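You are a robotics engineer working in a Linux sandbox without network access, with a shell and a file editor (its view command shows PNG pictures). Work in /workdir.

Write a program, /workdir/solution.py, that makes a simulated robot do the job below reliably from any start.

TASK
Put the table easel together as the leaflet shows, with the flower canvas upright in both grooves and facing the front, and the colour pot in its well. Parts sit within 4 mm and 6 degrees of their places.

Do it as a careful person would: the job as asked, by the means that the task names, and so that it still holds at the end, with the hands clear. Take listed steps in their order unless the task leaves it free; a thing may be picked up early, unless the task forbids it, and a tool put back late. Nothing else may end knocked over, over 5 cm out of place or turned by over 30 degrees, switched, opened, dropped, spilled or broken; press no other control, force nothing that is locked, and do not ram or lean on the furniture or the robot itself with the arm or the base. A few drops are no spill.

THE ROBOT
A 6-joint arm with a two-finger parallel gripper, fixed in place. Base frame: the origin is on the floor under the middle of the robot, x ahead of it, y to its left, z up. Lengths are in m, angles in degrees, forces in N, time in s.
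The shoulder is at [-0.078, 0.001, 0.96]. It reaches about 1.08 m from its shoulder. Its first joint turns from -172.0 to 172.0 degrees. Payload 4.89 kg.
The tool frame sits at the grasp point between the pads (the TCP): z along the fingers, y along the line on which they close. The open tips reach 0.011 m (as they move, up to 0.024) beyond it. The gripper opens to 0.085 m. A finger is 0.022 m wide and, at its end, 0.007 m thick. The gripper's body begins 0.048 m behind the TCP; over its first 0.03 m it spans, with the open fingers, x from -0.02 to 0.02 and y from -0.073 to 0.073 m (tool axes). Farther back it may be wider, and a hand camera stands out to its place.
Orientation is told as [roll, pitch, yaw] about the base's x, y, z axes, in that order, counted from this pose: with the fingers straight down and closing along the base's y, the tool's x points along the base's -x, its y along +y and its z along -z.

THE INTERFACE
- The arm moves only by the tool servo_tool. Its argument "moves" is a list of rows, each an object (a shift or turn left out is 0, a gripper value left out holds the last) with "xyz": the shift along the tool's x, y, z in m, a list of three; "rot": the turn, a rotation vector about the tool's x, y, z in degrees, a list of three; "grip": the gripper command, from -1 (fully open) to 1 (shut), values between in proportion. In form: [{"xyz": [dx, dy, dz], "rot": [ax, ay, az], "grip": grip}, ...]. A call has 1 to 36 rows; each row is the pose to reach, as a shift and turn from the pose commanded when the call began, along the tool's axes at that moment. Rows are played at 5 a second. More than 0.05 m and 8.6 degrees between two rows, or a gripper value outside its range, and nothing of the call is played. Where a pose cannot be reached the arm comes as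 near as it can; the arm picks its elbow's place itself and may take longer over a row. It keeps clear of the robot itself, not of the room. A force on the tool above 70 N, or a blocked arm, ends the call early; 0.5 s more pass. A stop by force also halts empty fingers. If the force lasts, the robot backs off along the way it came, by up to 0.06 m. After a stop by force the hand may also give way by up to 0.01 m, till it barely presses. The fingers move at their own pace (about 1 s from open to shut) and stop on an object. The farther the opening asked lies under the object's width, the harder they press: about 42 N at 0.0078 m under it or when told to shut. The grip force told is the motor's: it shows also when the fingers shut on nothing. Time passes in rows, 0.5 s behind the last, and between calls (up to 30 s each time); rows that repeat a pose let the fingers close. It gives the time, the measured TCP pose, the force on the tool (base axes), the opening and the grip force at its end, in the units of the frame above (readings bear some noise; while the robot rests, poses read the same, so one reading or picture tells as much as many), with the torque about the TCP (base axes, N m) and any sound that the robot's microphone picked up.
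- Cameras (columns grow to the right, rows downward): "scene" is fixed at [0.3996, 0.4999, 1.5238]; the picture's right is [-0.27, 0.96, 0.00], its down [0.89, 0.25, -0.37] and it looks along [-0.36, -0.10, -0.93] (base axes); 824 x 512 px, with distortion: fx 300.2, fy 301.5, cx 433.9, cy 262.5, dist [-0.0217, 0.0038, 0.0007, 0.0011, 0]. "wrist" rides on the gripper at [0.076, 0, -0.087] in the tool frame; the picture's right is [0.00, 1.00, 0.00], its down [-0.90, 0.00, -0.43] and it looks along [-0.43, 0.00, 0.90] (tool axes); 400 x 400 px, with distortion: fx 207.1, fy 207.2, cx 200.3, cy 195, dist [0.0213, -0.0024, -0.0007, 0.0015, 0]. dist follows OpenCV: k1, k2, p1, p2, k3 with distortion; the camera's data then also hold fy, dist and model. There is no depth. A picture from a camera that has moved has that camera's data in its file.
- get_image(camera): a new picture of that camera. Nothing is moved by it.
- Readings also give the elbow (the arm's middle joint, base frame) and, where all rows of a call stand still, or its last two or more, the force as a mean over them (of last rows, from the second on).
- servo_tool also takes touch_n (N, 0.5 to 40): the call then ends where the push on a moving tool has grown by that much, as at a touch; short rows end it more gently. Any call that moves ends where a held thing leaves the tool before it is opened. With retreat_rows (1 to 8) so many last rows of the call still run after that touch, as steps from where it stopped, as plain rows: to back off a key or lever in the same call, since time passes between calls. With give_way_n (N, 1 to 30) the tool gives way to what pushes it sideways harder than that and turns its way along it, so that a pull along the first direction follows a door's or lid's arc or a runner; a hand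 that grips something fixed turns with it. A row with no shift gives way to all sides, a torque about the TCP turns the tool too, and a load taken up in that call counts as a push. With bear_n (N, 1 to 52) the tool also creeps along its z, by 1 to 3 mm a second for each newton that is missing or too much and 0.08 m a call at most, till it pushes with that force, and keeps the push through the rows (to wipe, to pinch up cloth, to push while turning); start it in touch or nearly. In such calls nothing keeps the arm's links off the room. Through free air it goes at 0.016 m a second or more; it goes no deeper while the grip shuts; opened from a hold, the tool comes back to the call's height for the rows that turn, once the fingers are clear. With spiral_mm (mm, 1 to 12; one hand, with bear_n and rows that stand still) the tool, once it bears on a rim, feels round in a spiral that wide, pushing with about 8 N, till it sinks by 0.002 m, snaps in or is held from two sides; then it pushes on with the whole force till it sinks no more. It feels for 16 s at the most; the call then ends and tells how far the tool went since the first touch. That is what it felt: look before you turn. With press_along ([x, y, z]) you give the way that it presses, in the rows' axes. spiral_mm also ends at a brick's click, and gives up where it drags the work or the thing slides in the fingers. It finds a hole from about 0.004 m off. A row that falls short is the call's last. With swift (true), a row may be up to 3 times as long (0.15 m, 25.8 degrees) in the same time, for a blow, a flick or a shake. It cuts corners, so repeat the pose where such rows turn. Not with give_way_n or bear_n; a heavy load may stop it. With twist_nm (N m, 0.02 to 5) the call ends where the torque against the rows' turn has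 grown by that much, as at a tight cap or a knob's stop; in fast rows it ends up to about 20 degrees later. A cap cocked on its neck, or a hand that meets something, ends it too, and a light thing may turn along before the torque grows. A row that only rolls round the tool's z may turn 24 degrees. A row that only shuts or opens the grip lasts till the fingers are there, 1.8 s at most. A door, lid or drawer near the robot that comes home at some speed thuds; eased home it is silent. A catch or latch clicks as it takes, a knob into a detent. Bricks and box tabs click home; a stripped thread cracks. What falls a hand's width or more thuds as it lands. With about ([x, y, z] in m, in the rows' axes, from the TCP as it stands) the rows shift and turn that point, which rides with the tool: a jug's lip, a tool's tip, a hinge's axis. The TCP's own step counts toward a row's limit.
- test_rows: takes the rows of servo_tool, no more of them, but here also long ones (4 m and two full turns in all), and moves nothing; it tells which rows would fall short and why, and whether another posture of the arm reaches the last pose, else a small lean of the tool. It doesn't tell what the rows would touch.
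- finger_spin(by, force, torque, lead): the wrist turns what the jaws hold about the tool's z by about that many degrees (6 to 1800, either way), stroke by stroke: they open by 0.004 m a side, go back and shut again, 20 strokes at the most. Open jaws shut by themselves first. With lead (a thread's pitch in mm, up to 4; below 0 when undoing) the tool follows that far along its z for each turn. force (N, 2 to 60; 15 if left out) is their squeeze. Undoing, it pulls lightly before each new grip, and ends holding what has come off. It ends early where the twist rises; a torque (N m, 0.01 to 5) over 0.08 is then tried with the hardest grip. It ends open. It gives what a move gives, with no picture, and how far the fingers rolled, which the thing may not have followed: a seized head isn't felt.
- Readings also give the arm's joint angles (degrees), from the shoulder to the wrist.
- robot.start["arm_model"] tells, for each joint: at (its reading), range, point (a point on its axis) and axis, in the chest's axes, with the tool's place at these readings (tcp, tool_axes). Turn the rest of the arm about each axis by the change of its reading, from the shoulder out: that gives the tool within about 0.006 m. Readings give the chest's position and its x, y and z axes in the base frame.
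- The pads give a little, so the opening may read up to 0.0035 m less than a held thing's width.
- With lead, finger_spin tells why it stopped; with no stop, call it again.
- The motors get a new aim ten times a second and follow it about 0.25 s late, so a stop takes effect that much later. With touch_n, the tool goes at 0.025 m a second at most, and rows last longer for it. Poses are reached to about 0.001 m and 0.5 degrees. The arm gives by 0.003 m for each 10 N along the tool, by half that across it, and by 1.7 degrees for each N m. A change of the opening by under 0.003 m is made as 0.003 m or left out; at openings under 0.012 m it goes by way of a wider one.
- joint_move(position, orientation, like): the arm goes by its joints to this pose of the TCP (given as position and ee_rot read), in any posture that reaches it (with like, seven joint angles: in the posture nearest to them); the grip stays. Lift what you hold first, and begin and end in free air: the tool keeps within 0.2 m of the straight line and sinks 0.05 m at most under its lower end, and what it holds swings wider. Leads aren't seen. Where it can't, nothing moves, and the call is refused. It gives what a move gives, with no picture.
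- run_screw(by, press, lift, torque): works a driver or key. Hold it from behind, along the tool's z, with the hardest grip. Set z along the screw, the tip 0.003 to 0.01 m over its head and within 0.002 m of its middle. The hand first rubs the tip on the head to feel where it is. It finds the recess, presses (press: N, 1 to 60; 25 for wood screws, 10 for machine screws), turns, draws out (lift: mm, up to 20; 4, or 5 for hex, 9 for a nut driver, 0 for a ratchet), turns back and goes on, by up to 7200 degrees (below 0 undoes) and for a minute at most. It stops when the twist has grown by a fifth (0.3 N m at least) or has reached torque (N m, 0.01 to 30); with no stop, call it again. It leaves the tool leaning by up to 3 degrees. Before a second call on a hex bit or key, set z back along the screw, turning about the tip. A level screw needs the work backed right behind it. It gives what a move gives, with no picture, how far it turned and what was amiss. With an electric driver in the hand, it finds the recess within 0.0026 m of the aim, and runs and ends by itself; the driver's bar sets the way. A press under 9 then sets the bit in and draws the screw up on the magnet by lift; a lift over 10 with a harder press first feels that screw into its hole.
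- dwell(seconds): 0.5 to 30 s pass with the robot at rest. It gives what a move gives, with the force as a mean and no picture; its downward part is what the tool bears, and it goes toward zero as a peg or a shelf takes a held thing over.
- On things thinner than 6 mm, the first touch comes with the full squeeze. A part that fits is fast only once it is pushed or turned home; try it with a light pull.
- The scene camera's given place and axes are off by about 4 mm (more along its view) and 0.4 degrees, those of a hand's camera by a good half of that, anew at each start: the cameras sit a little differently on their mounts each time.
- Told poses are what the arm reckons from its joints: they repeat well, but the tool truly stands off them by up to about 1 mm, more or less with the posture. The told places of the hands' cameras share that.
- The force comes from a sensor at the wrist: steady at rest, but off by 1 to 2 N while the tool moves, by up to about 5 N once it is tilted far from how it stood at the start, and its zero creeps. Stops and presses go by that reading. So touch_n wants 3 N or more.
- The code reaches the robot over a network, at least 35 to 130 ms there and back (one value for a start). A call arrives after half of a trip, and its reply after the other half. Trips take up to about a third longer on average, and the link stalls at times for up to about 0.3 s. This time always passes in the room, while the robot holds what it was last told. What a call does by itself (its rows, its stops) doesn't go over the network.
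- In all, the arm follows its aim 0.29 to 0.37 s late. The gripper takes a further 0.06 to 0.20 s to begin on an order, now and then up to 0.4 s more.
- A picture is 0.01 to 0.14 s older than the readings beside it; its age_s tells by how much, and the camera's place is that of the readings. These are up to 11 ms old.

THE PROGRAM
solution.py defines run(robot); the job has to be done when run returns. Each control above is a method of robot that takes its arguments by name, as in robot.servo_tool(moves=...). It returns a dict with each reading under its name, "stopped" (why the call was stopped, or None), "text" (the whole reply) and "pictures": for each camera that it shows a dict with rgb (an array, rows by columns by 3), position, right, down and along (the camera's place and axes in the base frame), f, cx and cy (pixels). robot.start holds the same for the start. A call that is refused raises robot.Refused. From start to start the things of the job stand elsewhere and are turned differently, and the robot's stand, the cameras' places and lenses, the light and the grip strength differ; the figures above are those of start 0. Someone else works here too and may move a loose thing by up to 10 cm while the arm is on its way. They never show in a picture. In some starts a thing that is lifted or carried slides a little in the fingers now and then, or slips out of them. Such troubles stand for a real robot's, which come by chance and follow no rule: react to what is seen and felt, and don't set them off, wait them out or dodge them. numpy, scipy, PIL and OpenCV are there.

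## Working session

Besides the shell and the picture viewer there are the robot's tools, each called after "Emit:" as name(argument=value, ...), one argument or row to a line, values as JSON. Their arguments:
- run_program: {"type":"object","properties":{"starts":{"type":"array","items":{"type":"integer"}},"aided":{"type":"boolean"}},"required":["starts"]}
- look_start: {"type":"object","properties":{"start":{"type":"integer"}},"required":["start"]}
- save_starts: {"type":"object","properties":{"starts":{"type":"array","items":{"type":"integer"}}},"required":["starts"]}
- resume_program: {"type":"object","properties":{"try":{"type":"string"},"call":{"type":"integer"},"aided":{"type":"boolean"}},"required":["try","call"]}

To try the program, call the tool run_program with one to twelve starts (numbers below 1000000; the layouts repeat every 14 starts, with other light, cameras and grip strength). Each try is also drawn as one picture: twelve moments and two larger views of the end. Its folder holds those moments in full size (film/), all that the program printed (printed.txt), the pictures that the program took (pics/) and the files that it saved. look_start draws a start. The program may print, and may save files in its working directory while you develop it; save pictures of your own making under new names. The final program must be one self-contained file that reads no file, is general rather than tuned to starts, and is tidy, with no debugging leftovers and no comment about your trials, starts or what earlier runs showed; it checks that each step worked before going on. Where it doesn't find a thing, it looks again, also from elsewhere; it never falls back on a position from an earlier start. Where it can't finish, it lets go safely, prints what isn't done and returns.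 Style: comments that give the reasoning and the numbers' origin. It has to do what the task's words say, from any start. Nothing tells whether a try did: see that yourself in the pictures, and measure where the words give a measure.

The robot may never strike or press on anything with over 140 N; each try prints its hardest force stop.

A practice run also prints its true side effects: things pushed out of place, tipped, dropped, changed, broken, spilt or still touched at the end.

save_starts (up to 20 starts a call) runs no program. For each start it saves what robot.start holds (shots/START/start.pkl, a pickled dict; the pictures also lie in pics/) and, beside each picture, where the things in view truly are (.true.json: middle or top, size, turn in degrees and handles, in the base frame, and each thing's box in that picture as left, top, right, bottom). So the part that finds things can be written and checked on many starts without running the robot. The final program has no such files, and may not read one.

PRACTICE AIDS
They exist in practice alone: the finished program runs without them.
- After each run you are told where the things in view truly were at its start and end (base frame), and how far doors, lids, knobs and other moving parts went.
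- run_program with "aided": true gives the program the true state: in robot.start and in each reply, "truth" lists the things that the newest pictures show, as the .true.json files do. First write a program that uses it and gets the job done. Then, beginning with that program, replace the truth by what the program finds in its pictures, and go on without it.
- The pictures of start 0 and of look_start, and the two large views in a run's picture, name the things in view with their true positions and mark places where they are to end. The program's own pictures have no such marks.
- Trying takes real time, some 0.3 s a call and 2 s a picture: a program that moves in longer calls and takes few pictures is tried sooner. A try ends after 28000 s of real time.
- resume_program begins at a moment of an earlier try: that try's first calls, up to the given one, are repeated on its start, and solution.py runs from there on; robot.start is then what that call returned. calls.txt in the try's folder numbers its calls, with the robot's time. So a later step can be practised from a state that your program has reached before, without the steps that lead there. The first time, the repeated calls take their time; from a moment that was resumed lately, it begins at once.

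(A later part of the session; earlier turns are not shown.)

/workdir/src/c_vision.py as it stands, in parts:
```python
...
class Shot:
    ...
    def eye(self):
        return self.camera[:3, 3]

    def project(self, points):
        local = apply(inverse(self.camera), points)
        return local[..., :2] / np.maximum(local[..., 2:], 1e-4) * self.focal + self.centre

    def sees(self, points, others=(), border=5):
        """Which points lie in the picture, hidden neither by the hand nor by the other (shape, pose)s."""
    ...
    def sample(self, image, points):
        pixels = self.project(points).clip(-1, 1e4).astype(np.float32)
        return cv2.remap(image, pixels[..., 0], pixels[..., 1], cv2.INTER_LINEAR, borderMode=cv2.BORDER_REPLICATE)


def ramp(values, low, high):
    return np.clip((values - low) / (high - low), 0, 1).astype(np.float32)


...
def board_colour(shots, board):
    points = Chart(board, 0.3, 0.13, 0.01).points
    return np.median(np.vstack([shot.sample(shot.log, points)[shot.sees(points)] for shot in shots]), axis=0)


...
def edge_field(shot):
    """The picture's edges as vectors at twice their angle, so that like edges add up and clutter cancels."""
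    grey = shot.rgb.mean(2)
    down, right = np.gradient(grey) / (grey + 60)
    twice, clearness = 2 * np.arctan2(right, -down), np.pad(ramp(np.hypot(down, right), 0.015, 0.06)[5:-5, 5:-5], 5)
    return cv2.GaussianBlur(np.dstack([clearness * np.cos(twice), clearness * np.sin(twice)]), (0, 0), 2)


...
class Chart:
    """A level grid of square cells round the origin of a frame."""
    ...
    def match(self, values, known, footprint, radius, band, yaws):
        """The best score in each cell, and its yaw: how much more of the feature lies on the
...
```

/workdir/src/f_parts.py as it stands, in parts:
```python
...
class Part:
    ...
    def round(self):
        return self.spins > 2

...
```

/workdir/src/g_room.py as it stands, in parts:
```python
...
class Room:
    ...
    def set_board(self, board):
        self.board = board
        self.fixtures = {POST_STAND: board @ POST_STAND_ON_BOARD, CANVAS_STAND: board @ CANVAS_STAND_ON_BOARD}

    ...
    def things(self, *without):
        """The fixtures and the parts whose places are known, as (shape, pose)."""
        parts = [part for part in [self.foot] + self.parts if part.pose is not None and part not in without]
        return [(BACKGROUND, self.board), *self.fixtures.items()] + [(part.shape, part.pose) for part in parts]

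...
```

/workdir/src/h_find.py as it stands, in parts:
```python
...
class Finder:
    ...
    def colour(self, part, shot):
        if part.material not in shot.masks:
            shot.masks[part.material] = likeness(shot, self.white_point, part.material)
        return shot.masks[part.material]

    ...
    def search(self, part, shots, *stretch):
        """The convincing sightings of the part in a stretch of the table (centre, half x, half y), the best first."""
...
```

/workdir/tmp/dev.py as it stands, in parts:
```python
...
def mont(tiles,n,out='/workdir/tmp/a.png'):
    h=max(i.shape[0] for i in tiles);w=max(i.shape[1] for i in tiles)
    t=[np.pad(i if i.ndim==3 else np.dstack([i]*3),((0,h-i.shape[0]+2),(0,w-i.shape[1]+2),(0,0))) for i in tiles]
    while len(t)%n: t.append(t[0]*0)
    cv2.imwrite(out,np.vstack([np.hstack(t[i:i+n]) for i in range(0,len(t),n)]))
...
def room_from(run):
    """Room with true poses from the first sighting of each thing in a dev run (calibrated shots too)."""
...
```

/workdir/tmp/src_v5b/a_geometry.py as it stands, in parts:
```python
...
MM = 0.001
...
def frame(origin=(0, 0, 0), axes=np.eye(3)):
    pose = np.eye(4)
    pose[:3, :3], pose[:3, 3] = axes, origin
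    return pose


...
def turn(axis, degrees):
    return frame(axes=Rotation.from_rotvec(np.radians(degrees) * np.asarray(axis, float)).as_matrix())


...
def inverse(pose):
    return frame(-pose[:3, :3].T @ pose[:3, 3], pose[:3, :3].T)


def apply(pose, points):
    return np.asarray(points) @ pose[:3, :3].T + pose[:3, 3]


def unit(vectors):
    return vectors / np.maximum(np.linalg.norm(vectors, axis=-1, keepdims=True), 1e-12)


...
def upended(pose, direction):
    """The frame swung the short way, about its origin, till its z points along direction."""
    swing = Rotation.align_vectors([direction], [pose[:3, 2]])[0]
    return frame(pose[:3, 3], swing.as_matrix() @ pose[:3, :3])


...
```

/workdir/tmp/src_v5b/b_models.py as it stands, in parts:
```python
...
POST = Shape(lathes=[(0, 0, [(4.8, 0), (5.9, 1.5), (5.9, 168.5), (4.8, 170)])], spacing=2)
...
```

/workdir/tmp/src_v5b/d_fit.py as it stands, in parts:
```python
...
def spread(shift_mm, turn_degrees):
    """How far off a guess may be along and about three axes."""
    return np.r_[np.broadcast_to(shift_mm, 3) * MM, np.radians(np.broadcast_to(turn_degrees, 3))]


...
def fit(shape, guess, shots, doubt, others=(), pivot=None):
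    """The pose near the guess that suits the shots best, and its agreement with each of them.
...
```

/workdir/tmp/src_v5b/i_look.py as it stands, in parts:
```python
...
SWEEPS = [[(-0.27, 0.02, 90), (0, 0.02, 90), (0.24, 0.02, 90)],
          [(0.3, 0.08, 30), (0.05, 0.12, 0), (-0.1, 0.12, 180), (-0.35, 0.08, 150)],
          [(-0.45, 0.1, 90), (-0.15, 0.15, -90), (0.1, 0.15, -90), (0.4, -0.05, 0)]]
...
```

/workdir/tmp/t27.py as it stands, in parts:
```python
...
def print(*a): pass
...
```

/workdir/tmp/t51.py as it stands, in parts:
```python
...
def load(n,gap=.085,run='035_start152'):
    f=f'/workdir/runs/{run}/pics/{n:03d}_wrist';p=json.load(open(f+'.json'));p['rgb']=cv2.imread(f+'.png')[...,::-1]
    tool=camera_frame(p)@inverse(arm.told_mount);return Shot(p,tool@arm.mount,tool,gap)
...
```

```bash
cd /workdir && grep -l "DROP" runs/*/trace.txt | sed 's/runs.//; s/.trace.txt//' | while read r; do echo "$r: $(grep -h '^DROP' runs/$r/trace.txt | awk '{print $2,$3}' | sed 's/ row//' | tr '\n' ',') $(ls runs/$r/log.pkl 2>/dev/null | wc -l)"; done; grep -l "slipped out\|did not come up" runs/*/trace.txt runs/*/printed.txt; cat tmp/hook.py; python3 -c "import cv2; print(cv2.__version__, cv2.createLineSegmentDetector())"; df -h /workdir | tail -1
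```

```text
019_start11: ledge,ledge, 1
019_start12: ledge,ledge, 1
019_start5: ledge, 1
019_start7: ledge,ledge, 1
021_start11: ledge,ledge, 1
021_start12: ledge,ledge,clamp bar,clamp bar, 1
021_start5: ledge,ledge,clamp bar, 1
021_start7: ledge,ledge,clamp bar,clamp bar, 1
022_start11: right post,right knob, 1
022_start13: right post, 1
022_start4: right post,right knob,left knob,left knob,colour pot, 1
022_start7: right post, 1
037_start300: right post,left post, 1
037_start301: right post, 1
037_start302: right post,left post, 1
037_start303: right post,left post, 1
037_start304: right post, 1
037_start305: right post,left post, 1
037_start306: right post,left post, 1
037_start307: right post,left post, 1
038_start301: right post, 1
038_start304: right post,left post, 1
038_start306: right post,left post, 1
038_start307: right post,left post, 1
runs/016_start65/trace.txt
runs/017_start75/trace.txt
runs/019_start12/trace.txt
runs/021_start5/trace.txt
runs/022_start13/trace.txt
runs/024_start111/trace.txt
runs/029_start113/trace.txt
runs/029_start230/trace.txt
runs/033_start134/trace.txt
runs/038_start307/trace.txt
runs/016_start65/printed.txt
runs/017_start75/printed.txt
runs/019_start12/printed.txt
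runs/021_start5/printed.txt
runs/022_start13/printed.txt
runs/024_start111/printed.txt
runs/029_start113/printed.txt
runs/029_start230/printed.txt
runs/033_start134/printed.txt
runs/035_start153/printed.txt
runs/038_start307/printed.txt


_plain_run = run
def run(robot):
    import pickle, time, builtins
    global print
    log = [("start", {}, robot.start)]
    trace = open("trace.txt", "w")
    def note(*a):
        builtins.print(*a, file=trace, flush=True)
    def loud(*a):
        note("!!", *a); builtins.print(*a)
    print = loud
    globals()["note"] = note
    class Spy:
        start, Refused = robot.start, robot.Refused
        def __getattr__(self, name):
            def call(**k):
                r = getattr(robot, name)(**k)
                log.append((name, k, r))
                if name != "get_image":
                    m = k.get("moves", [{}])
                    note("   #%d %s t=%.1f n=%d %s p=%s r=%s F=%s gap=%s %s" % (len(log) - 1, name[:5], r["clock"], len(m), {a: b for a, b in k.items() if a != "moves"} or ("grip" if "grip" in m[0] else ""), r["position"], r["ee_rot"], r["wrist_force"], r["finger_gap"], (r["stopped"] or "")[:70]), " ".join(l[:150] for l in r["text"].split("\n") if "sound" in l or "heard" in l or "out of reach" in l))
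                else:
                    note("   #%d picture %d" % (len(log) - 1, sum(l[0] == "get_image" for l in log)))
                    globals()["TRUTH"] = r.get("truth")
                return r
            return call
    np.set_printoptions(precision=1, suppress=True, linewidth=200)
    try:
        _plain_run(Spy())
    finally:
        pickle.dump(log, open("log.pkl", "wb"))
        note("cpu", time.process_time())


TRUTH = None
def err(shape, pose):
    """Offset of an estimate from the nearest true thing of its kind, in mm."""
    name = {POST: "post", KNOB: "knob", LEDGE: "ledge", CANVAS: "canvas", BAR: "bar", POT: "pot", FOOT: "foot"}[shape]
    m = apply(pose, shape.middle)
    if shape is FOOT: m = apply(pose, [0, -0.0075, 0.018])
    c = [t for t in TRUTH or [] if t["name"].split()[-1] == name]
    s = "at %s tilt %.1f yaw %.1f" % (m * 1000, angle(pose[:3, 2], Z), heading(pose))
    if c:
        t = min(c, key=lambda t: np.linalg.norm(m - t["centre"]))
        s += " ERR %s true tilt %s yaw %s" % ((m - t["centre"]) * 1000, t["tilt"], t["yaw"])
    return s
4.12.0 < cv2.LineSegmentDetector 0x7fbd3b35cc10>
/dev/vda        252G   13G   70G  15% /
```

```bash
cd /workdir && cat > tmp/posts.py <<'E'
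exec(open('/workdir/tmp/dev.py').read())
import re
FINAL={'037_start301':(46,47,21),'037_start304':(51,-12,112),'037_start305':(-124,149,-2),'037_start306':(-73,116,-2),'037_start307':(-104,-65,28)}
BASE={'038_start301':(534,696,746),'038_start306':(416,710,751)}
J=re.compile(r'judge (.*?) \[(.*?)\] \[(.*?)\] at \[(.*?)\] tilt ([-\d.]+) yaw ([-\d.]+)')
def parse(l):
    m=J.match(l)
    if not m: return None
    f=lambda s:np.array(s.split(),float)
    return m[1],f(m[2]).mean()*f(m[3]).min()/1e4,f(m[4])/1000,float(m[5]),float(m[6])
def cases(runs=None):
    for run in runs or sorted(os.path.basename(os.path.dirname(p)) for p in glob.glob('/workdir/runs/03[7-9]*/trace.txt')+glob.glob('/workdir/runs/04*/trace.txt')):
        L=open(f'/workdir/runs/{run}/trace.txt').read().split('\n')
        drops=[k for k,l in enumerate(L) if l.startswith('DROP') and 'post' in l]
        if not drops: continue
        arm,room,S=room_from(run)
        finder=Finder(room,board_colour(S[2:5] if S[0].tool is None else S[:3],room.board))
        for k in drops:
            name=' '.join(L[k].split()[1:3]);part=next(p for p in room.parts if p.name==name)
            for p in room.parts: p.pose=None;p.seated=False;p.upset=False
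            for l in L[:k]:
                j=parse(l)
                if j and j[1]>0.5 and j[0] not in('foot',name) and j[2][2]>0.7:
                    p=next(p for p in room.parts if p.name==j[0])
                    p.pose=frame(j[2])@turn(Z,j[4])@turn(X,90*round(j[3]/90))@frame(-p.shape.middle)
            part.upset=True
            groups=[];cur=[];truth=None;last=[]
            for l in L[k+3:]:
                if 'picture' in l: cur.append(S[int(l.split()[-1])-1])
                elif l.startswith('judge') and cur: groups.append(cur);cur=[];last=[]
                j=parse(l)
                if j and j[0]==name: last.append(j)
                if l.startswith(('direct','stopover','DROP')) or (l.startswith('=====') and name not in l):
                    break
                if j and j[0]==name and j[1]>0.6 and len(groups[-1])>=3 and groups[-1][0].eye[2]<1.12: truth=j[2]
            if k==drops[-1] and run in FINAL: truth=apply(room.foot.pose,np.array(FINAL[run])*MM)
            if k==drops[-1] and run in BASE: truth=np.array(BASE[run])*MM
            groups=[[s for s in g if s.tool is not None] for g in groups]
            yield run,part,room,finder,groups,truth
if __name__=='__main__' and sys.argv[1:]==['list']:
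    for run,part,room,finder,groups,truth in cases():
        print(run,part.name,None if truth is None else (apply(inverse(room.foot.pose),truth)*1000).round(),[(len(g),round(g[0].eye[2],2)) for g in groups[:9]])
E
python3 tmp/posts.py list
```

```text
037_start300 right post [-260.   31.   85.] [(3, np.float64(1.16)), (4, np.float64(1.07)), (4, np.float64(1.08)), (4, np.float64(1.15)), (4, np.float64(1.07)), (2, np.float64(1.0)), (4, np.float64(1.07))]
037_start300 left post [-72.  -0.  90.] [(3, np.float64(1.16)), (4, np.float64(1.07)), (2, np.float64(1.0)), (4, np.float64(1.07)), (3, np.float64(1.0))]
037_start301 right post [46. 47. 21.] [(3, np.float64(1.16)), (4, np.float64(1.1)), (4, np.float64(1.07)), (2, np.float64(1.0)), (4, np.float64(1.09))]
037_start302 right post [149.  26.  26.] [(3, np.float64(1.16)), (4, np.float64(1.13)), (4, np.float64(1.13)), (4, np.float64(1.12)), (4, np.float64(1.11)), (4, np.float64(0.99)), (2, np.float64(1.0)), (4, np.float64(1.01))]
037_start302 left post [-260.   30.   85.] [(3, np.float64(1.16)), (4, np.float64(1.07)), (2, np.float64(1.0)), (4, np.float64(1.07))]
037_start303 right post [71. -1. 91.] [(3, np.float64(1.16)), (4, np.float64(1.1)), (4, np.float64(1.13)), (4, np.float64(1.1)), (4, np.float64(1.12)), (4, np.float64(1.06)), (4, np.float64(1.09)), (4, np.float64(1.13)), (4, np.float64(1.09))]
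037_start303 left post [-259.   30.   85.] [(3, np.float64(1.16)), (4, np.float64(1.09)), (4, np.float64(1.13)), (4, np.float64(1.07)), (2, np.float64(1.0)), (4, np.float64(1.07))]
037_start304 right post [ 51. -12. 112.] [(3, np.float64(1.16)), (4, np.float64(1.13)), (4, np.float64(1.06)), (4, np.float64(1.13)), (4, np.float64(1.06)), (4, np.float64(1.05)), (4, np.float64(1.15)), (4, np.float64(1.07)), (4, np.float64(1.15))]
037_start305 right post [50. 55. 20.] [(3, np.float64(1.16)), (4, np.float64(1.0)), (2, np.float64(1.0)), (4, np.float64(1.0))]
037_start305 left post [-124.  149.   -2.] [(3, np.float64(1.16)), (4, np.float64(1.13)), (4, np.float64(1.13)), (4, np.float64(1.12)), (4, np.float64(1.13)), (4, np.float64(1.12)), (4, np.float64(1.1)), (4, np.float64(1.16)), (2, np.float64(1.0))]
037_start306 right post [-190.   29.   86.] [(3, np.float64(1.16)), (4, np.float64(1.07)), (2, np.float64(1.0)), (4, np.float64(1.07))]
037_start306 left post [-73. 116.  -2.] [(3, np.float64(1.16)), (4, np.float64(1.12)), (4, np.float64(1.12)), (4, np.float64(1.12)), (4, np.float64(1.12)), (4, np.float64(1.12)), (2, np.float64(1.0)), (4, np.float64(1.09)), (4, np.float64(0.98))]
037_start307 right post [72. -0. 91.] [(3, np.float64(1.16)), (4, np.float64(1.08)), (2, np.float64(1.0)), (4, np.float64(1.07)), (3, np.float64(0.99))]
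037_start307 left post [-104.  -65.   28.] [(3, np.float64(1.16)), (4, np.float64(1.09)), (4, np.float64(1.11)), (4, np.float64(1.1)), (4, np.float64(1.11)), (4, np.float64(1.16)), (4, np.float64(1.12)), (4, np.float64(1.12)), (4, np.float64(1.12))]
038_start301 right post [ 39. 149.  -2.] [(3, np.float64(1.16)), (4, np.float64(1.12)), (4, np.float64(1.16)), (2, np.float64(1.0)), (3, np.float64(1.16)), (4, np.float64(1.12)), (4, np.float64(1.16)), (3, np.float64(1.16)), (4, np.float64(1.12))]
038_start304 right post [72. -0. 91.] [(3, np.float64(1.16)), (4, np.float64(1.1)), (2, np.float64(1.0)), (4, np.float64(1.1)), (3, np.float64(1.0))]
038_start304 left post [-52.  20. 120.] [(3, np.float64(1.16)), (4, np.float64(1.06)), (4, np.float64(1.16)), (2, np.float64(1.0)), (3, np.float64(1.16)), (4, np.float64(1.06)), (4, np.float64(1.16)), (3, np.float64(1.16)), (4, np.float64(1.02))]
038_start306 right post [-189.   30.   86.] [(3, np.float64(1.16)), (4, np.float64(1.07)), (2, np.float64(1.0)), (4, np.float64(1.07))]
038_start306 left post [-79. 113.   3.] [(3, np.float64(1.16)), (4, np.float64(1.12)), (4, np.float64(1.16)), (2, np.float64(1.0)), (3, np.float64(1.16)), (4, np.float64(1.12)), (4, np.float64(1.16)), (3, np.float64(1.16)), (4, np.float64(1.12))]
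038_start307 right post [72. -0. 92.] [(3, np.float64(1.16)), (4, np.float64(1.07)), (2, np.float64(1.0)), (4, np.float64(1.07)), (3, np.float64(0.99))]
038_start307 left post None [(3, np.float64(1.16)), (4, np.float64(1.16)), (4, np.float64(0.99)), (2, np.float64(1.0)), (4, np.float64(0.99)), (3, np.float64(1.16)), (4, np.float64(1.16)), (4, np.float64(1.05)), (4, np.float64(1.05))]
```

```bash
cd /workdir && cat > tmp/posts2.py <<'E'
exec(open('/workdir/tmp/posts.py').read().split("if __name__")[0])
KEEP={('037_start301','right post'),('037_start302','right post'),('037_start304','right post'),('037_start305','right post'),('037_start305','left post'),('037_start306','left post'),('037_start307','left post'),('038_start301','right post'),('038_start304','left post'),('038_start306','left post'),('038_start307','left post')}
out=[]
for run,part,room,finder,groups,truth in cases():
    if (run,part.name) not in KEEP: continue
    if run=='038_start307': truth=np.array([419.6,457.7,754])*MM
    def aim(s):
        d=s.tool[:3,:3]@turn(Y,-13)[:3,2]; t=(room.board[2,3]-s.eye[2])/d[2]
        return apply(inverse(room.board),s.eye+t*d)[:2]
    sw={}
    for g in groups:
        for k,sweep in enumerate(SWEEPS):
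            if len(g)>=len(sweep) and all(np.linalg.norm(aim(s)-v[:2])<0.02 for s,v in zip(g,sweep)): sw.setdefault(k,g[:len(sweep)])
    close=[g for g in groups if len(g)==4 and np.linalg.norm(aim(g[0])-apply(inverse(room.board),truth)[:2])<0.1 and not any(g[0] is x[0] for x in sw.values())][:1]
    out.append(dict(run=run,name=part.name,board=room.board,foot=room.foot.pose,poses={p.name:p.pose for p in room.parts},white=finder.white_point,sweeps=sw,close=close,truth=truth))
    print(run,part.name,list(sw),len(close))
pickle.dump(out,open('/workdir/tmp/fallen_posts.pkl','wb'))
E
python3 tmp/posts2.py
cat > tmp/fp.py <<'E'
exec(open('/workdir/tmp/dev.py').read())
def fallen():
    for c in pickle.load(open('/workdir/tmp/fallen_posts.pkl','rb')):
        room=Room(None);room.set_board(c['board']);room.foot.pose=c['foot']
        for p in room.parts: p.pose=c['poses'][p.name]
        part=next(p for p in room.parts if p.name==c['name']);part.upset=True;part.pose=None
        for g in list(c['sweeps'].values())+c['close']:
            for s in g: s.masks={}
        yield c,room,part,Finder(room,c['white'])
E
cat > tmp/t58.py <<'E'
exec(open('/workdir/tmp/fp.py').read())
for c,room,part,F in fallen():
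    r=[]
    for k,g in c['sweeps'].items():
        t=time.process_time();found=F.search(part,g,apply(room.board,[0,.05,0]),.6,.28)
        r.append((k,[('%.2f'%s.score,int(1000*np.linalg.norm(apply(s.pose,POST.middle)-c['truth']))) for s in found[:3]],'%.0fs'%(time.process_time()-t)))
    print(c['run'],c['name'],(apply(inverse(room.foot.pose),c['truth'])*1000).round(),r,flush=True)
E
timeout 560 python3 tmp/t58.py
```

```text
037_start301 right post [0] 0
037_start302 right post [0, 1] 1
037_start304 right post [0, 1, 2] 0
037_start305 right post [0] 1
037_start305 left post [0, 1, 2] 0
037_start306 left post [0, 1] 1
037_start307 left post [0, 1, 2] 0
038_start301 right post [0, 1, 2] 0
038_start304 left post [0, 1, 2] 1
038_start306 left post [0, 1, 2] 0
038_start307 left post [0, 1, 2] 1
037_start301 right post [46. 47. 21.] [(0, [], '8s')]
037_start302 right post [149.  26.  26.] [(0, [('0.75', 1), ('0.74', 1), ('0.73', 1)], '13s'), (1, [('0.70', 2), ('0.67', 3), ('0.66', 3)], '14s')]
037_start304 right post [ 51. -12. 112.] [(0, [('0.83', 1), ('0.83', 1), ('0.82', 1)], '12s'), (1, [], '10s'), (2, [('0.80', 24)], '9s')]
037_start305 right post [50. 55. 20.] [(0, [('0.69', 7), ('0.68', 8), ('0.68', 7)], '17s')]
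037_start305 left post [-124.  149.   -2.] [(0, [], '9s'), (1, [], '9s'), (2, [], '9s')]
037_start306 left post [-73. 116.  -2.] [(0, [], '9s'), (1, [], '9s')]
037_start307 left post [-104.  -65.   28.] [(0, [], '9s'), (1, [('0.47', 23), ('0.46', 20), ('0.46', 5)], '14s'), (2, [], '11s')]
038_start301 right post [ 39. 149.  -2.] [(0, [], '8s'), (1, [], '9s'), (2, [], '10s')]
038_start304 left post [-52.  20. 120.] [(0, [], '10s'), (1, [], '11s'), (2, [], '10s')]
038_start306 left post [-79. 113.   3.] [(0, [], '9s'), (1, [], '9s'), (2, [], '9s')]
038_start307 left post [-122. -127.    6.] [(0, [], '9s'), (1, [('0.48', 0), ('0.47', 0), ('0.47', 0)], '13s'), (2, [('0.40', 0)], '10s')]
```

```bash
cd /workdir && cat > tmp/t59.py <<'E'
exec(open('/workdir/tmp/fp.py').read())
tiles=[]
for c,room,part,F in fallen():
    row=[]
    for k,g in c['sweeps'].items():
        for s in g:
            if s.sees(c['truth'][None])[0]:
                u=s.project(c['truth'][None])[0].round().astype(int)
                im=np.pad(s.rgb[...,::-1].astype(np.uint8),((60,60),(60,60),(0,0)))[u[1]:u[1]+120,u[0]:u[0]+120]
                im=cv2.resize(im,(180,180),interpolation=cv2.INTER_CUBIC);cv2.putText(im,'%s s%d'%(c['run'][1:3]+c['run'][-3:],k),(2,10),0,.35,(0,255,255));row.append(im)
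    row=row[:10];tiles+=row+[np.zeros((180,180,3),np.uint8)]*(10-len(row))
mont(tiles,10)
E
python3 tmp/t59.py && echo ok
```

```text
ok
```

View /workdir/tmp/a.png

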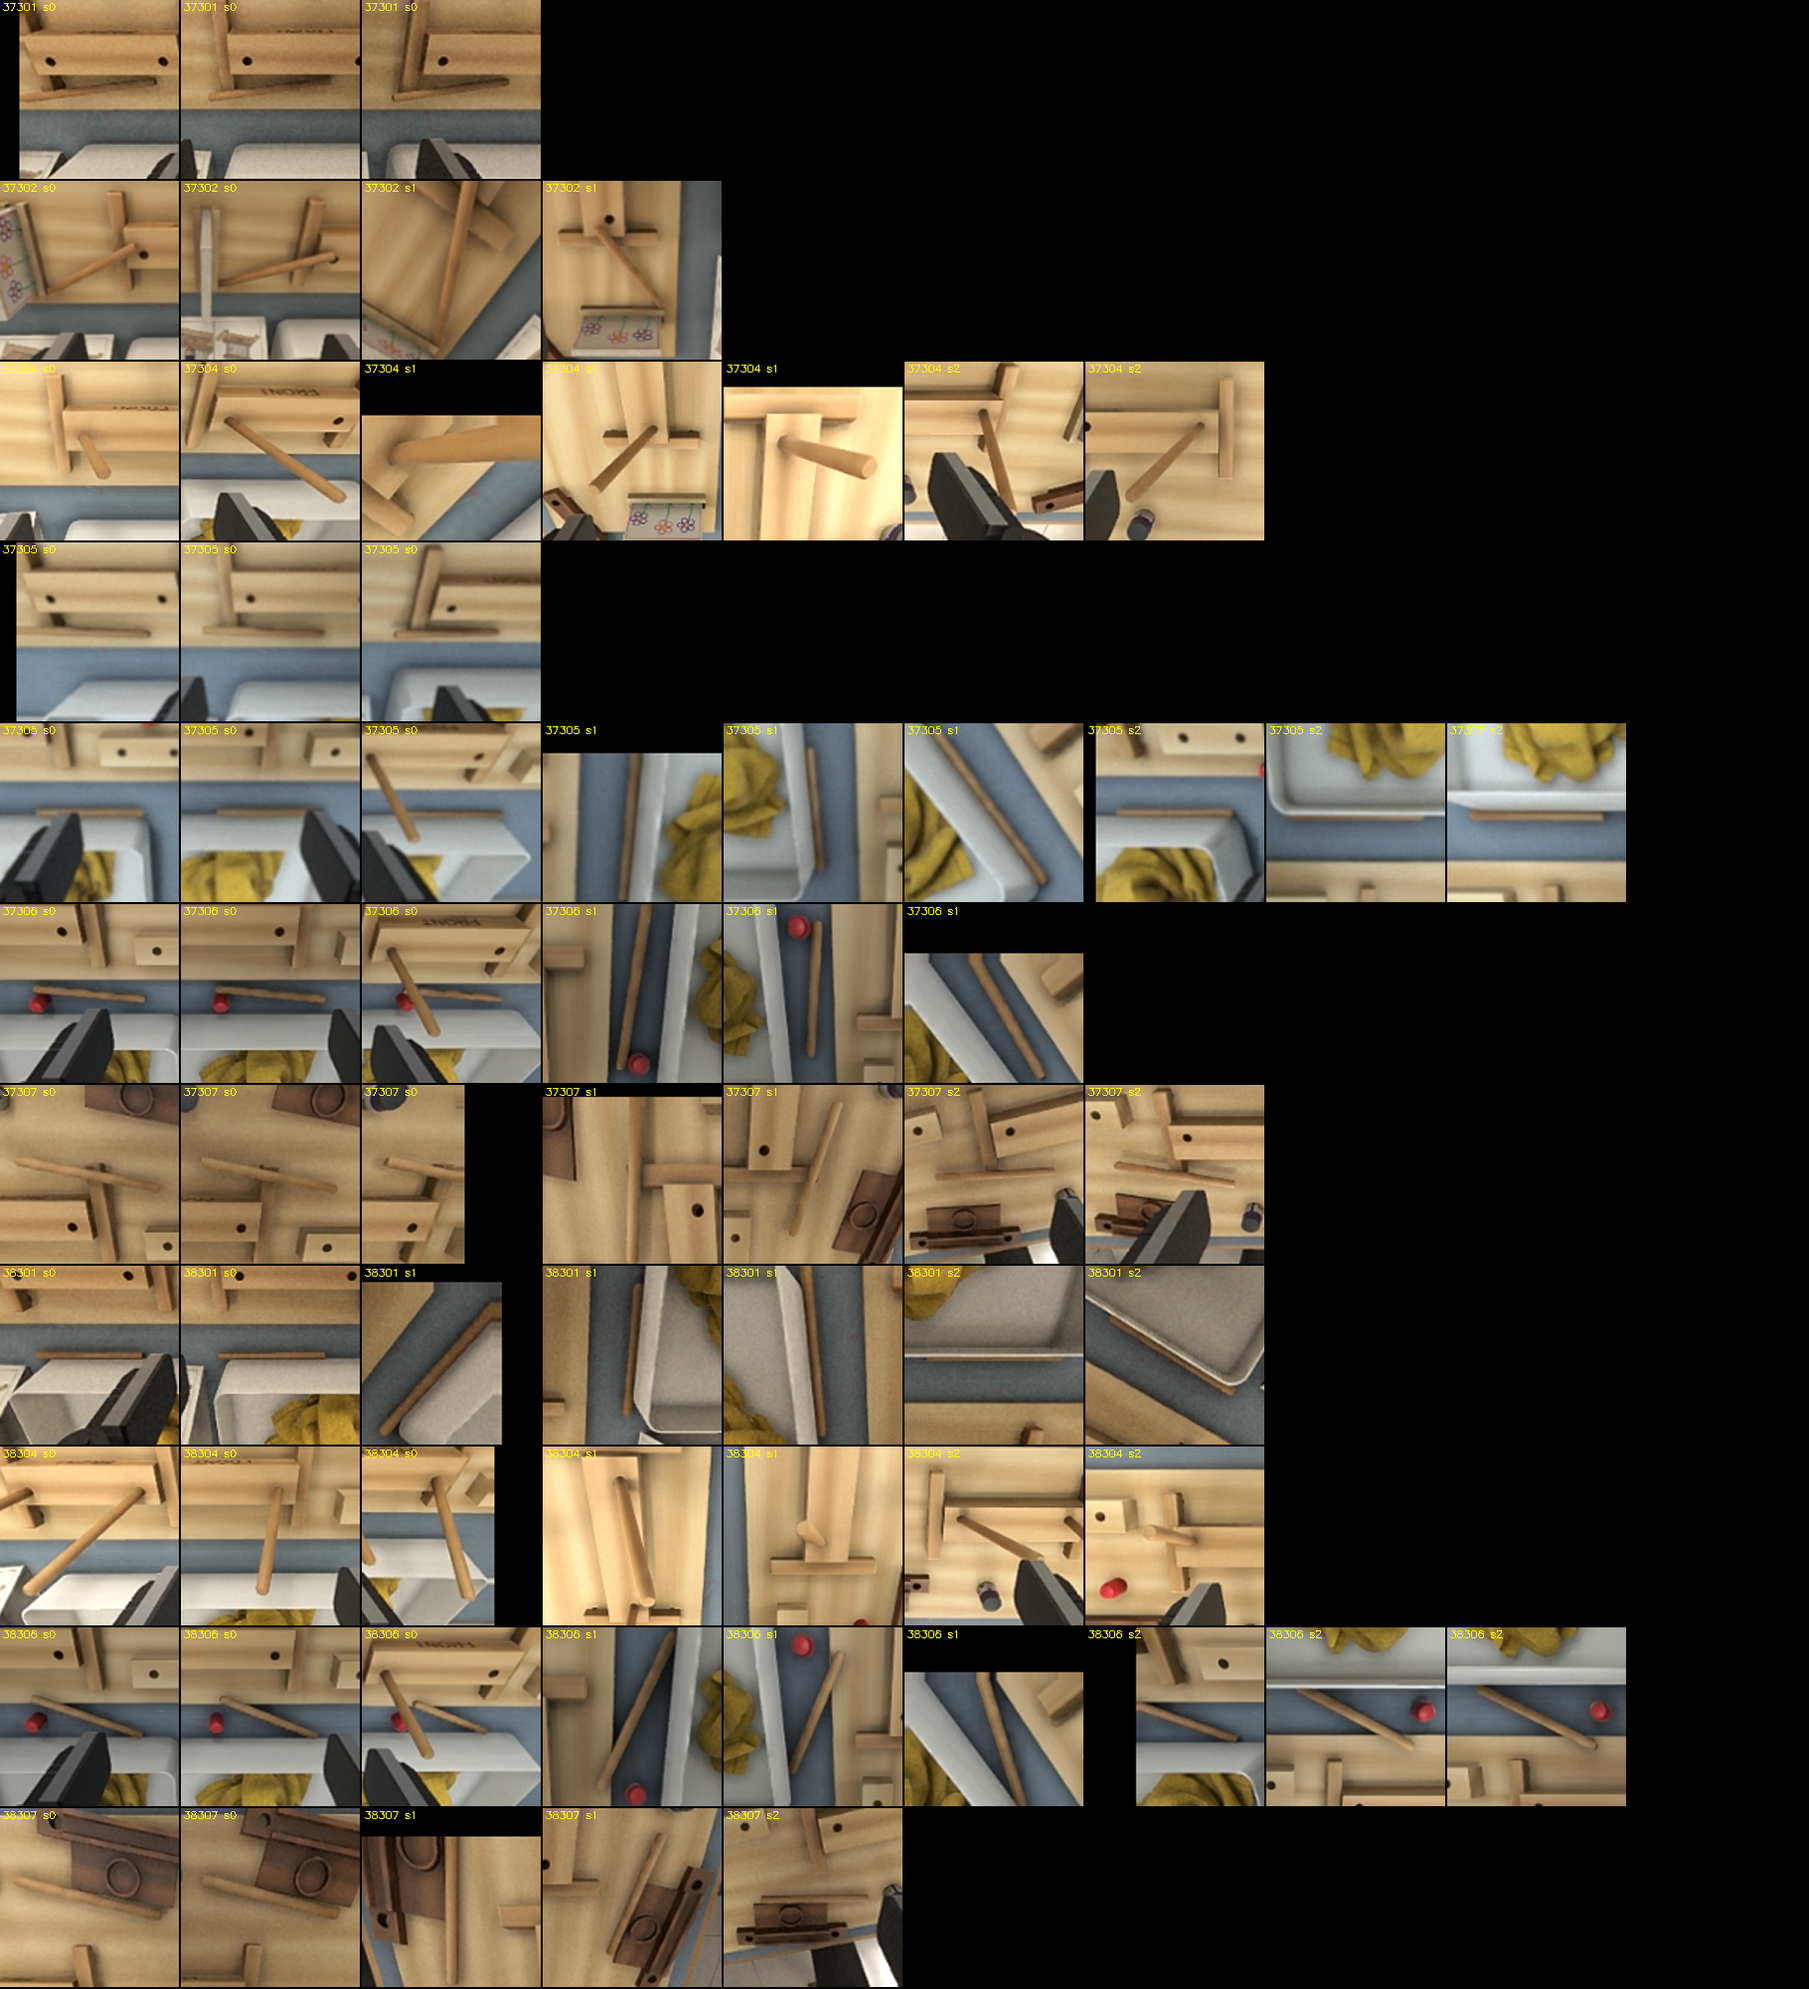

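```bash
cd /workdir && cat > tmp/t60.py <<'E'
exec(open('/workdir/tmp/fp.py').read())
T={};tiles=[]
for c,room,part,F in fallen():
    shots=[s for g in c['sweeps'].values() for s in g]+sum(c['close'],[])
    shots=[s for s in shots if s.sees(c['truth'][None],room.things(part))[0]]
    fields=[edge_field(s) for s in shots];best=[]
    rng=np.random.default_rng(0);D=unit(rng.normal(size=(20000,3)));t=np.linspace(-.08,.08,12)
    m=0
    for s,f in zip(shots,fields):
        side=unit(np.cross(D,c['truth']-s.eye))*.006
        run=s.project(c['truth']+D*.001)-s.project(c['truth']);tw=2*np.arctan2(run[:,1],run[:,0])
        for sg in(-1,1):
            m=m+(s.sample(f,c['truth']+t[:,None]*D[:,None]+sg*side[:,None])*np.c_[np.cos(tw),np.sin(tw)][:,None]).mean((1,2))
    for k in np.argsort(-m)[:6]:
        g=upended(frame(c['truth']),D[k])@frame(-POST.middle);p,a=fit(POST,g,shots,spread(2,3),room.things(part));best.append((np.mean(a),p,a))
    _,p,a=max(best,key=lambda b:b[0]);T[c['run'],c['name']]=p
    print(c['run'],c['name'],np.round(a,2),apply(p,POST.middle)-c['truth'],p[:3,2])
    for s in shots[:6]:
        pts=apply(p,POST.core);seen=s.sees(pts,room.things(part));col=s.sample(s.log,pts[None])[0][seen]-c['white']
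        if not seen.any(): continue
        l=col[:,1];r=col[:,0]-l;b=col[:,2]-l
        q=lambda v:'%5.2f %5.2f %5.2f'%tuple(np.percentile(v,[15,50,85]))
        print('    red',q(r),' blue',q(b),' light',q(l),' off',q(r+.62*b),' fill %.2f'%s.sample(F.colour(part,s),pts[None])[0][seen].mean())
pickle.dump(T,open('/workdir/tmp/fallen_true.pkl','wb'))
E
python3 tmp/t60.py
```

```text
037_start301 right post [0.92 0.78 0.94] [-0. -0. -0.] [0.981 0.072 0.181]
    red  0.08  0.09  0.10  blue -0.08 -0.05 -0.02  light -0.54 -0.31 -0.13  off  0.04  0.06  0.08  fill 0.48
    red  0.08  0.10  0.11  blue -0.11 -0.06 -0.03  light -0.87 -0.42 -0.12  off  0.04  0.05  0.07  fill 0.65
    red  0.09  0.10  0.12  blue -0.12 -0.09 -0.05  light -0.82 -0.54 -0.22  off  0.03  0.05  0.07  fill 0.81
037_start302 right post [0.84 0.9  0.88 0.59 0.78 0.79 0.89 0.9 ] [0. 0. 0.] [-0.834 -0.49   0.253]
    red  0.10  0.11  0.12  blue -0.13 -0.11 -0.08  light -0.31 -0.20 -0.08  off  0.04  0.05  0.05  fill 0.97
    red  0.09  0.11  0.12  blue -0.12 -0.10 -0.06  light -0.43 -0.24 -0.12  off  0.04  0.05  0.05  fill 0.89
    red  0.11  0.13  0.14  blue -0.13 -0.11 -0.09  light -0.43 -0.30 -0.17  off  0.05  0.06  0.06  fill 0.97
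    red  0.10  0.11  0.12  blue -0.12 -0.10 -0.07  light -0.35 -0.28 -0.16  off  0.04  0.05  0.06  fill 0.93
    red  0.11  0.12  0.13  blue -0.12 -0.11 -0.09  light -0.48 -0.43 -0.35  off  0.05  0.06  0.07  fill 0.94
    red  0.11  0.12  0.13  blue -0.13 -0.11 -0.08  light -0.44 -0.38 -0.29  off  0.05  0.06  0.07  fill 0.97
037_start304 right post [0.86 0.92 0.88 0.92 0.92 0.94 0.9 ] [-0.001 -0.001 -0.   ] [-0.268 -0.156  0.951]
    red  0.10  0.11  0.12  blue -0.16 -0.14 -0.11  light -0.23 -0.19 -0.18  off  0.01  0.02  0.03  fill 1.00
    red  0.10  0.12  0.16  blue -0.19 -0.16 -0.12  light -0.57 -0.37 -0.28  off  0.02  0.03  0.04  fill 0.99
    red  0.12  0.13  0.14  blue -0.19 -0.17 -0.14  light -0.35 -0.28 -0.24  off  0.02  0.02  0.04  fill 1.00
    red  0.15  0.16  0.18  blue -0.18 -0.17 -0.15  light -0.73 -0.65 -0.59  off  0.05  0.06  0.07  fill 0.97
    red  0.10  0.11  0.13  blue -0.13 -0.12 -0.06  light -0.30 -0.26 -0.18  off  0.03  0.05  0.07  fill 0.88
    red  0.15  0.17  0.18  blue -0.19 -0.17 -0.16  light -0.70 -0.60 -0.55  off  0.05  0.06  0.07  fill 1.00
037_start305 right post [0.84 0.9  0.71 0.74 0.64 0.77 0.71] [ 0.007 -0.001  0.002] [ 0.975 -0.119  0.189]
    red  0.07  0.08  0.09  blue -0.09 -0.08 -0.07  light -0.36 -0.21 -0.10  off  0.02  0.03  0.04  fill 0.91
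    red  0.07  0.09  0.12  blue -0.11 -0.08 -0.07  light -0.56 -0.31 -0.09  off  0.02  0.04  0.05  fill 0.91
    red  0.07  0.10  0.12  blue -0.13 -0.10 -0.08  light -0.64 -0.44 -0.24  off  0.02  0.03  0.04  fill 0.96
    red  0.10  0.12  0.13  blue -0.13 -0.12 -0.09  light -0.69 -0.54 -0.34  off  0.03  0.05  0.06  fill 0.98
    red  0.08  0.09  0.12  blue -0.12 -0.10 -0.08  light -0.59 -0.34 -0.18  off  0.02  0.04  0.06  fill 0.97
    red  0.08  0.11  0.12  blue -0.11 -0.09 -0.08  light -0.70 -0.51 -0.23  off  0.04  0.05  0.06  fill 0.97
037_start305 left post [0.74 0.89 0.87 0.97 0.95 0.91 0.91 0.89] [ 0.    -0.002  0.005] [-0.999  0.013 -0.04 ]
    red  0.01  0.04  0.06  blue -0.00  0.01  0.06  light -0.35 -0.32 -0.27  off  0.04  0.05  0.06  fill 0.00
    red  0.00  0.04  0.07  blue -0.01  0.02  0.07  light -0.46 -0.41 -0.39  off  0.04  0.05  0.06  fill 0.01
    red -0.00  0.04  0.06  blue  0.00  0.03  0.08  light -0.50 -0.41 -0.36  off  0.04  0.05  0.07  fill 0.00
    red  0.03  0.05  0.08  blue -0.04 -0.01  0.02  light -0.77 -0.65 -0.57  off  0.03  0.05  0.06  fill 0.11
    red  0.03  0.05  0.08  blue -0.03  0.00  0.03  light -0.80 -0.64 -0.40  off  0.04  0.05  0.06  fill 0.11
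    red  0.03  0.05  0.08  blue -0.04 -0.02  0.02  light -0.48 -0.39 -0.27  off  0.03  0.05  0.06  fill 0.15
037_start306 left post [0.83 0.92 0.75 0.97 0.92 0.92 0.92 0.97 0.97 0.98] [-0. -0. -0.] [-0.994  0.113 -0.005]
    red  0.06  0.08  0.09  blue -0.03 -0.01  0.02  light -0.44 -0.34 -0.30  off  0.06  0.07  0.08  fill 0.07
    red  0.07  0.08  0.10  blue -0.03 -0.01  0.01  light -0.59 -0.52 -0.47  off  0.07  0.08  0.08  fill 0.10
    red  0.06  0.08  0.09  blue -0.03 -0.01  0.01  light -0.48 -0.38 -0.30  off  0.06  0.07  0.08  fill 0.08
    red  0.09  0.10  0.11  blue -0.07 -0.06 -0.03  light -0.63 -0.55 -0.49  off  0.06  0.07  0.08  fill 0.56
    red  0.08  0.10  0.11  blue -0.06 -0.04 -0.01  light -0.59 -0.51 -0.41  off  0.06  0.07  0.08  fill 0.40
    red  0.08  0.09  0.11  blue -0.05 -0.04 -0.02  light -0.38 -0.32 -0.29  off  0.06  0.07  0.08  fill 0.33
037_start307 left post [0.9  0.82 0.86 0.86 0.84 0.78 0.79] [ 0.001 -0.     0.   ] [ 0.557 -0.83   0.014]
    red  0.05  0.07  0.10  blue -0.07 -0.05 -0.02  light -0.33 -0.12  0.02  off  0.03  0.04  0.06  fill 0.47
    red  0.07  0.09  0.12  blue -0.11 -0.06 -0.03  light -0.36 -0.25 -0.17  off  0.04  0.05  0.06  fill 0.66
    red  0.05  0.07  0.09  blue -0.08 -0.06 -0.04  light -0.22 -0.10 -0.04  off  0.02  0.03  0.04  fill 0.61
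    red  0.06  0.10  0.12  blue -0.10 -0.07 -0.03  light -0.32 -0.19 -0.03  off  0.04  0.05  0.06  fill 0.62
    red  0.08  0.10  0.12  blue -0.12 -0.08 -0.05  light -0.42 -0.33 -0.20  off  0.04  0.05  0.06  fill 0.81
    red  0.08  0.11  0.12  blue -0.11 -0.09 -0.05  light -0.47 -0.35 -0.24  off  0.04  0.06  0.07  fill 0.83
038_start301 right post [0.92 0.91 0.95 0.92 0.94 0.95] [-0.001 -0.     0.001] [-1.    -0.005  0.013]
    red  0.04  0.06  0.07  blue -0.02  0.01  0.05  light -0.43 -0.36 -0.28  off  0.05  0.06  0.08  fill 0.04
    red  0.04  0.06  0.07  blue -0.03  0.00  0.04  light -0.51 -0.38 -0.30  off  0.04  0.06  0.08  fill 0.08
    red  0.07  0.09  0.10  blue -0.07 -0.03 -0.01  light -0.65 -0.55 -0.44  off  0.04  0.06  0.08  fill 0.33
    red  0.05  0.07  0.09  blue -0.06 -0.03  0.03  light -0.85 -0.65 -0.43  off  0.04  0.05  0.08  fill 0.32
    red  0.05  0.07  0.09  blue -0.07 -0.03  0.03  light -0.72 -0.47 -0.35  off  0.04  0.06  0.08  fill 0.33
    red  0.01  0.05  0.07  blue -0.03  0.01  0.06  light -0.56 -0.48 -0.35  off  0.04  0.05  0.07  fill 0.11
038_start304 left post [0.85 0.71 0.94 0.74 0.77 0.95 0.76 0.93 0.91 0.89 0.89] [-0.001 -0.001 -0.004] [-0.229 -0.228 -0.946]
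    red  0.08  0.12  0.14  blue -0.17 -0.13 -0.08  light -0.46 -0.25 -0.09  off  0.03  0.04  0.04  fill 0.89
    red  0.07  0.11  0.13  blue -0.16 -0.14 -0.07  light -0.37 -0.27 -0.18  off  0.02  0.02  0.03  fill 0.91
    red  0.06  0.10  0.14  blue -0.17 -0.12 -0.06  light -0.45 -0.27 -0.15  off  0.02  0.03  0.04  fill 0.89
    red  0.11  0.14  0.15  blue -0.16 -0.14 -0.11  light -0.52 -0.42 -0.23  off  0.03  0.05  0.06  fill 0.95
    red  0.05  0.08  0.09  blue -0.10 -0.07 -0.04  light -0.24 -0.15 -0.07  off  0.02  0.03  0.04  fill 0.75
    red  0.14  0.16  0.17  blue -0.17 -0.16 -0.13  light -0.66 -0.63 -0.53  off  0.05  0.06  0.07  fill 1.00
038_start306 left post [0.94 0.93 0.9  0.93 0.94 0.95 0.91 0.94 0.93] [0.001 0.    0.001] [ 0.895 -0.442  0.057]
    red  0.05  0.06  0.07  blue -0.03 -0.01  0.01  light -0.60 -0.42 -0.28  off  0.04  0.05  0.07  fill 0.08
    red  0.06  0.07  0.08  blue -0.03 -0.02  0.01  light -0.54 -0.38 -0.28  off  0.05  0.06  0.07  fill 0.11
    red  0.04  0.06  0.07  blue -0.03 -0.01  0.02  light -0.43 -0.18 -0.08  off  0.04  0.05  0.07  fill 0.09
    red  0.07  0.09  0.10  blue -0.07 -0.05 -0.03  light -0.73 -0.49 -0.38  off  0.05  0.06  0.06  fill 0.56
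    red  0.06  0.08  0.10  blue -0.06 -0.04 -0.01  light -0.73 -0.36 -0.17  off  0.04  0.06  0.07  fill 0.37
    red  0.06  0.08  0.10  blue -0.06 -0.04 -0.02  light -0.50 -0.34 -0.17  off  0.04  0.06  0.07  fill 0.35
038_start307 left post [0.61 0.87 0.73 0.92 0.91 0.94 0.83 0.9  0.81] [-0.001  0.     0.   ] [ 0.525 -0.851  0.001]
    red  0.05  0.08  0.10  blue -0.06 -0.03 -0.02  light -0.32 -0.11  0.05  off  0.03  0.05  0.07  fill 0.32
    red  0.07  0.09  0.12  blue -0.10 -0.05 -0.03  light -0.40 -0.30 -0.21  off  0.05  0.05  0.06  fill 0.56
    red  0.05  0.08  0.09  blue -0.07 -0.05 -0.01  light -0.29 -0.15 -0.03  off  0.04  0.05  0.06  fill 0.42
    red  0.07  0.09  0.11  blue -0.09 -0.06 -0.02  light -0.46 -0.34 -0.22  off  0.04  0.05  0.07  fill 0.56
    red  0.07  0.09  0.10  blue -0.09 -0.05 -0.02  light -0.54 -0.44 -0.33  off  0.04  0.05  0.07  fill 0.53
    red  0.07  0.09  0.12  blue -0.09 -0.06 -0.04  light -0.59 -0.41 -0.25  off  0.04  0.05  0.06  fill 0.68
```

```bash
cd /workdir && cat > tmp/t61.py <<'E'
exec(open('/workdir/tmp/fp.py').read())
T=pickle.load(open('/workdir/tmp/fallen_true.pkl','rb'))
def chans(s,w):
    c=s.log-w;l=c[...,1];return c[...,0]-l,c[...,2]-l,l
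def cap(r,b): return ramp(b,-.42,-.3)*ramp(r+.62*b,.16,.1)
C={'old':lambda r,b,l:ramp(b,-.02,-.08)*cap(r,b),
   'red':lambda r,b,l:ramp(r,.02,.07)*cap(r,b),
   'red2':lambda r,b,l:ramp(r,.03,.06)*cap(r,b),
   'mix':lambda r,b,l:ramp(r+.25*b,.02,.055)*cap(r,b),
   'mix2':lambda r,b,l:ramp(r+.4*b,.015,.05)*cap(r,b)*ramp(b,.15,.08),}
tiles=[]
for c,room,part,F in fallen():
    p=T[c['run'],c['name']];pts=apply(p,POST.core);B=Chart(room.board,.31,.14,.003).points
    res={k:[[],[]] for k in C}
    for g in c['sweeps'].values():
        for s in g:
            ch=chans(s,c['white']);seen=s.sees(pts,room.things(part));sb=s.sees(B,room.things(part)+[(POST,p)])
            for k,f in C.items():
                m=f(*ch)
                if seen.mean()>.3: res[k][0].append(s.sample(m,pts[None])[0][seen].mean())
                if sb.any(): res[k][1].append(s.sample(m,B)[sb].mean())
    print(c['run'],' | '.join('%s post %.2f/%.2f board %.2f'%(k,np.min(v[0]),np.mean(v[0]),np.mean(v[1])) for k,v in res.items()))
    if c['run'] in('037_start307','038_start306','038_start304','037_start301'):
        s=c['sweeps'][0][1];ch=chans(s,c['white']);tiles+=[s.rgb[...,::-1].astype(np.uint8)]+[(C[k](*ch)*255).astype(np.uint8) for k in('old','red','mix2')]
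mont(tiles,4)
E
python3 tmp/t61.py
```

```text
037_start301 old post 0.48/0.65 board 0.05 | red post 0.98/0.99 board 0.04 | red2 post 0.99/0.99 board 0.03 | mix post 0.98/0.98 board 0.03 | mix2 post 0.95/0.97 board 0.04
037_start302 old post 0.89/0.94 board 0.04 | red post 1.00/1.00 board 0.04 | red2 post 1.00/1.00 board 0.03 | mix post 1.00/1.00 board 0.03 | mix2 post 1.00/1.00 board 0.04
037_start304 old post 0.88/0.98 board 0.06 | red post 1.00/1.00 board 0.02 | red2 post 1.00/1.00 board 0.02 | mix post 1.00/1.00 board 0.02 | mix2 post 0.95/0.99 board 0.02
037_start305 old post 0.91/0.93 board 0.07 | red post 0.97/0.97 board 0.03 | red2 post 0.98/0.99 board 0.02 | mix post 0.96/0.96 board 0.02 | mix2 post 0.89/0.91 board 0.02
037_start305 old post 0.00/0.07 board 0.05 | red post 0.00/0.47 board 0.02 | red2 post 0.00/0.47 board 0.02 | mix post 0.05/0.59 board 0.02 | mix2 post 0.13/0.69 board 0.02
037_start306 old post 0.07/0.26 board 0.04 | red post 0.91/0.95 board 0.04 | red2 post 0.92/0.96 board 0.03 | mix post 0.98/0.99 board 0.03 | mix2 post 0.99/0.99 board 0.03
037_start307 old post 0.47/0.67 board 0.02 | red post 0.82/0.93 board 0.04 | red2 post 0.87/0.95 board 0.03 | mix post 0.81/0.94 board 0.04 | mix2 post 0.76/0.94 board 0.05
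038_start301 old post 0.04/0.19 board 0.03 | red post 0.60/0.77 board 0.03 | red2 post 0.62/0.80 board 0.02 | mix post 0.75/0.88 board 0.03 | mix2 post 0.82/0.91 board 0.04
038_start304 old post 0.75/0.89 board 0.06 | red post 0.89/0.94 board 0.02 | red2 post 0.89/0.95 board 0.02 | mix post 0.85/0.93 board 0.02 | mix2 post 0.74/0.89 board 0.02
038_start306 old post 0.00/0.26 board 0.03 | red post 0.70/0.86 board 0.03 | red2 post 0.76/0.89 board 0.02 | mix post 0.85/0.94 board 0.03 | mix2 post 0.91/0.96 board 0.03
038_start307 old post 0.30/0.46 board 0.02 | red post 0.82/0.93 board 0.04 | red2 post 0.87/0.95 board 0.02 | mix post 0.83/0.95 board 0.04 | mix2 post 0.81/0.95 board 0.05
```

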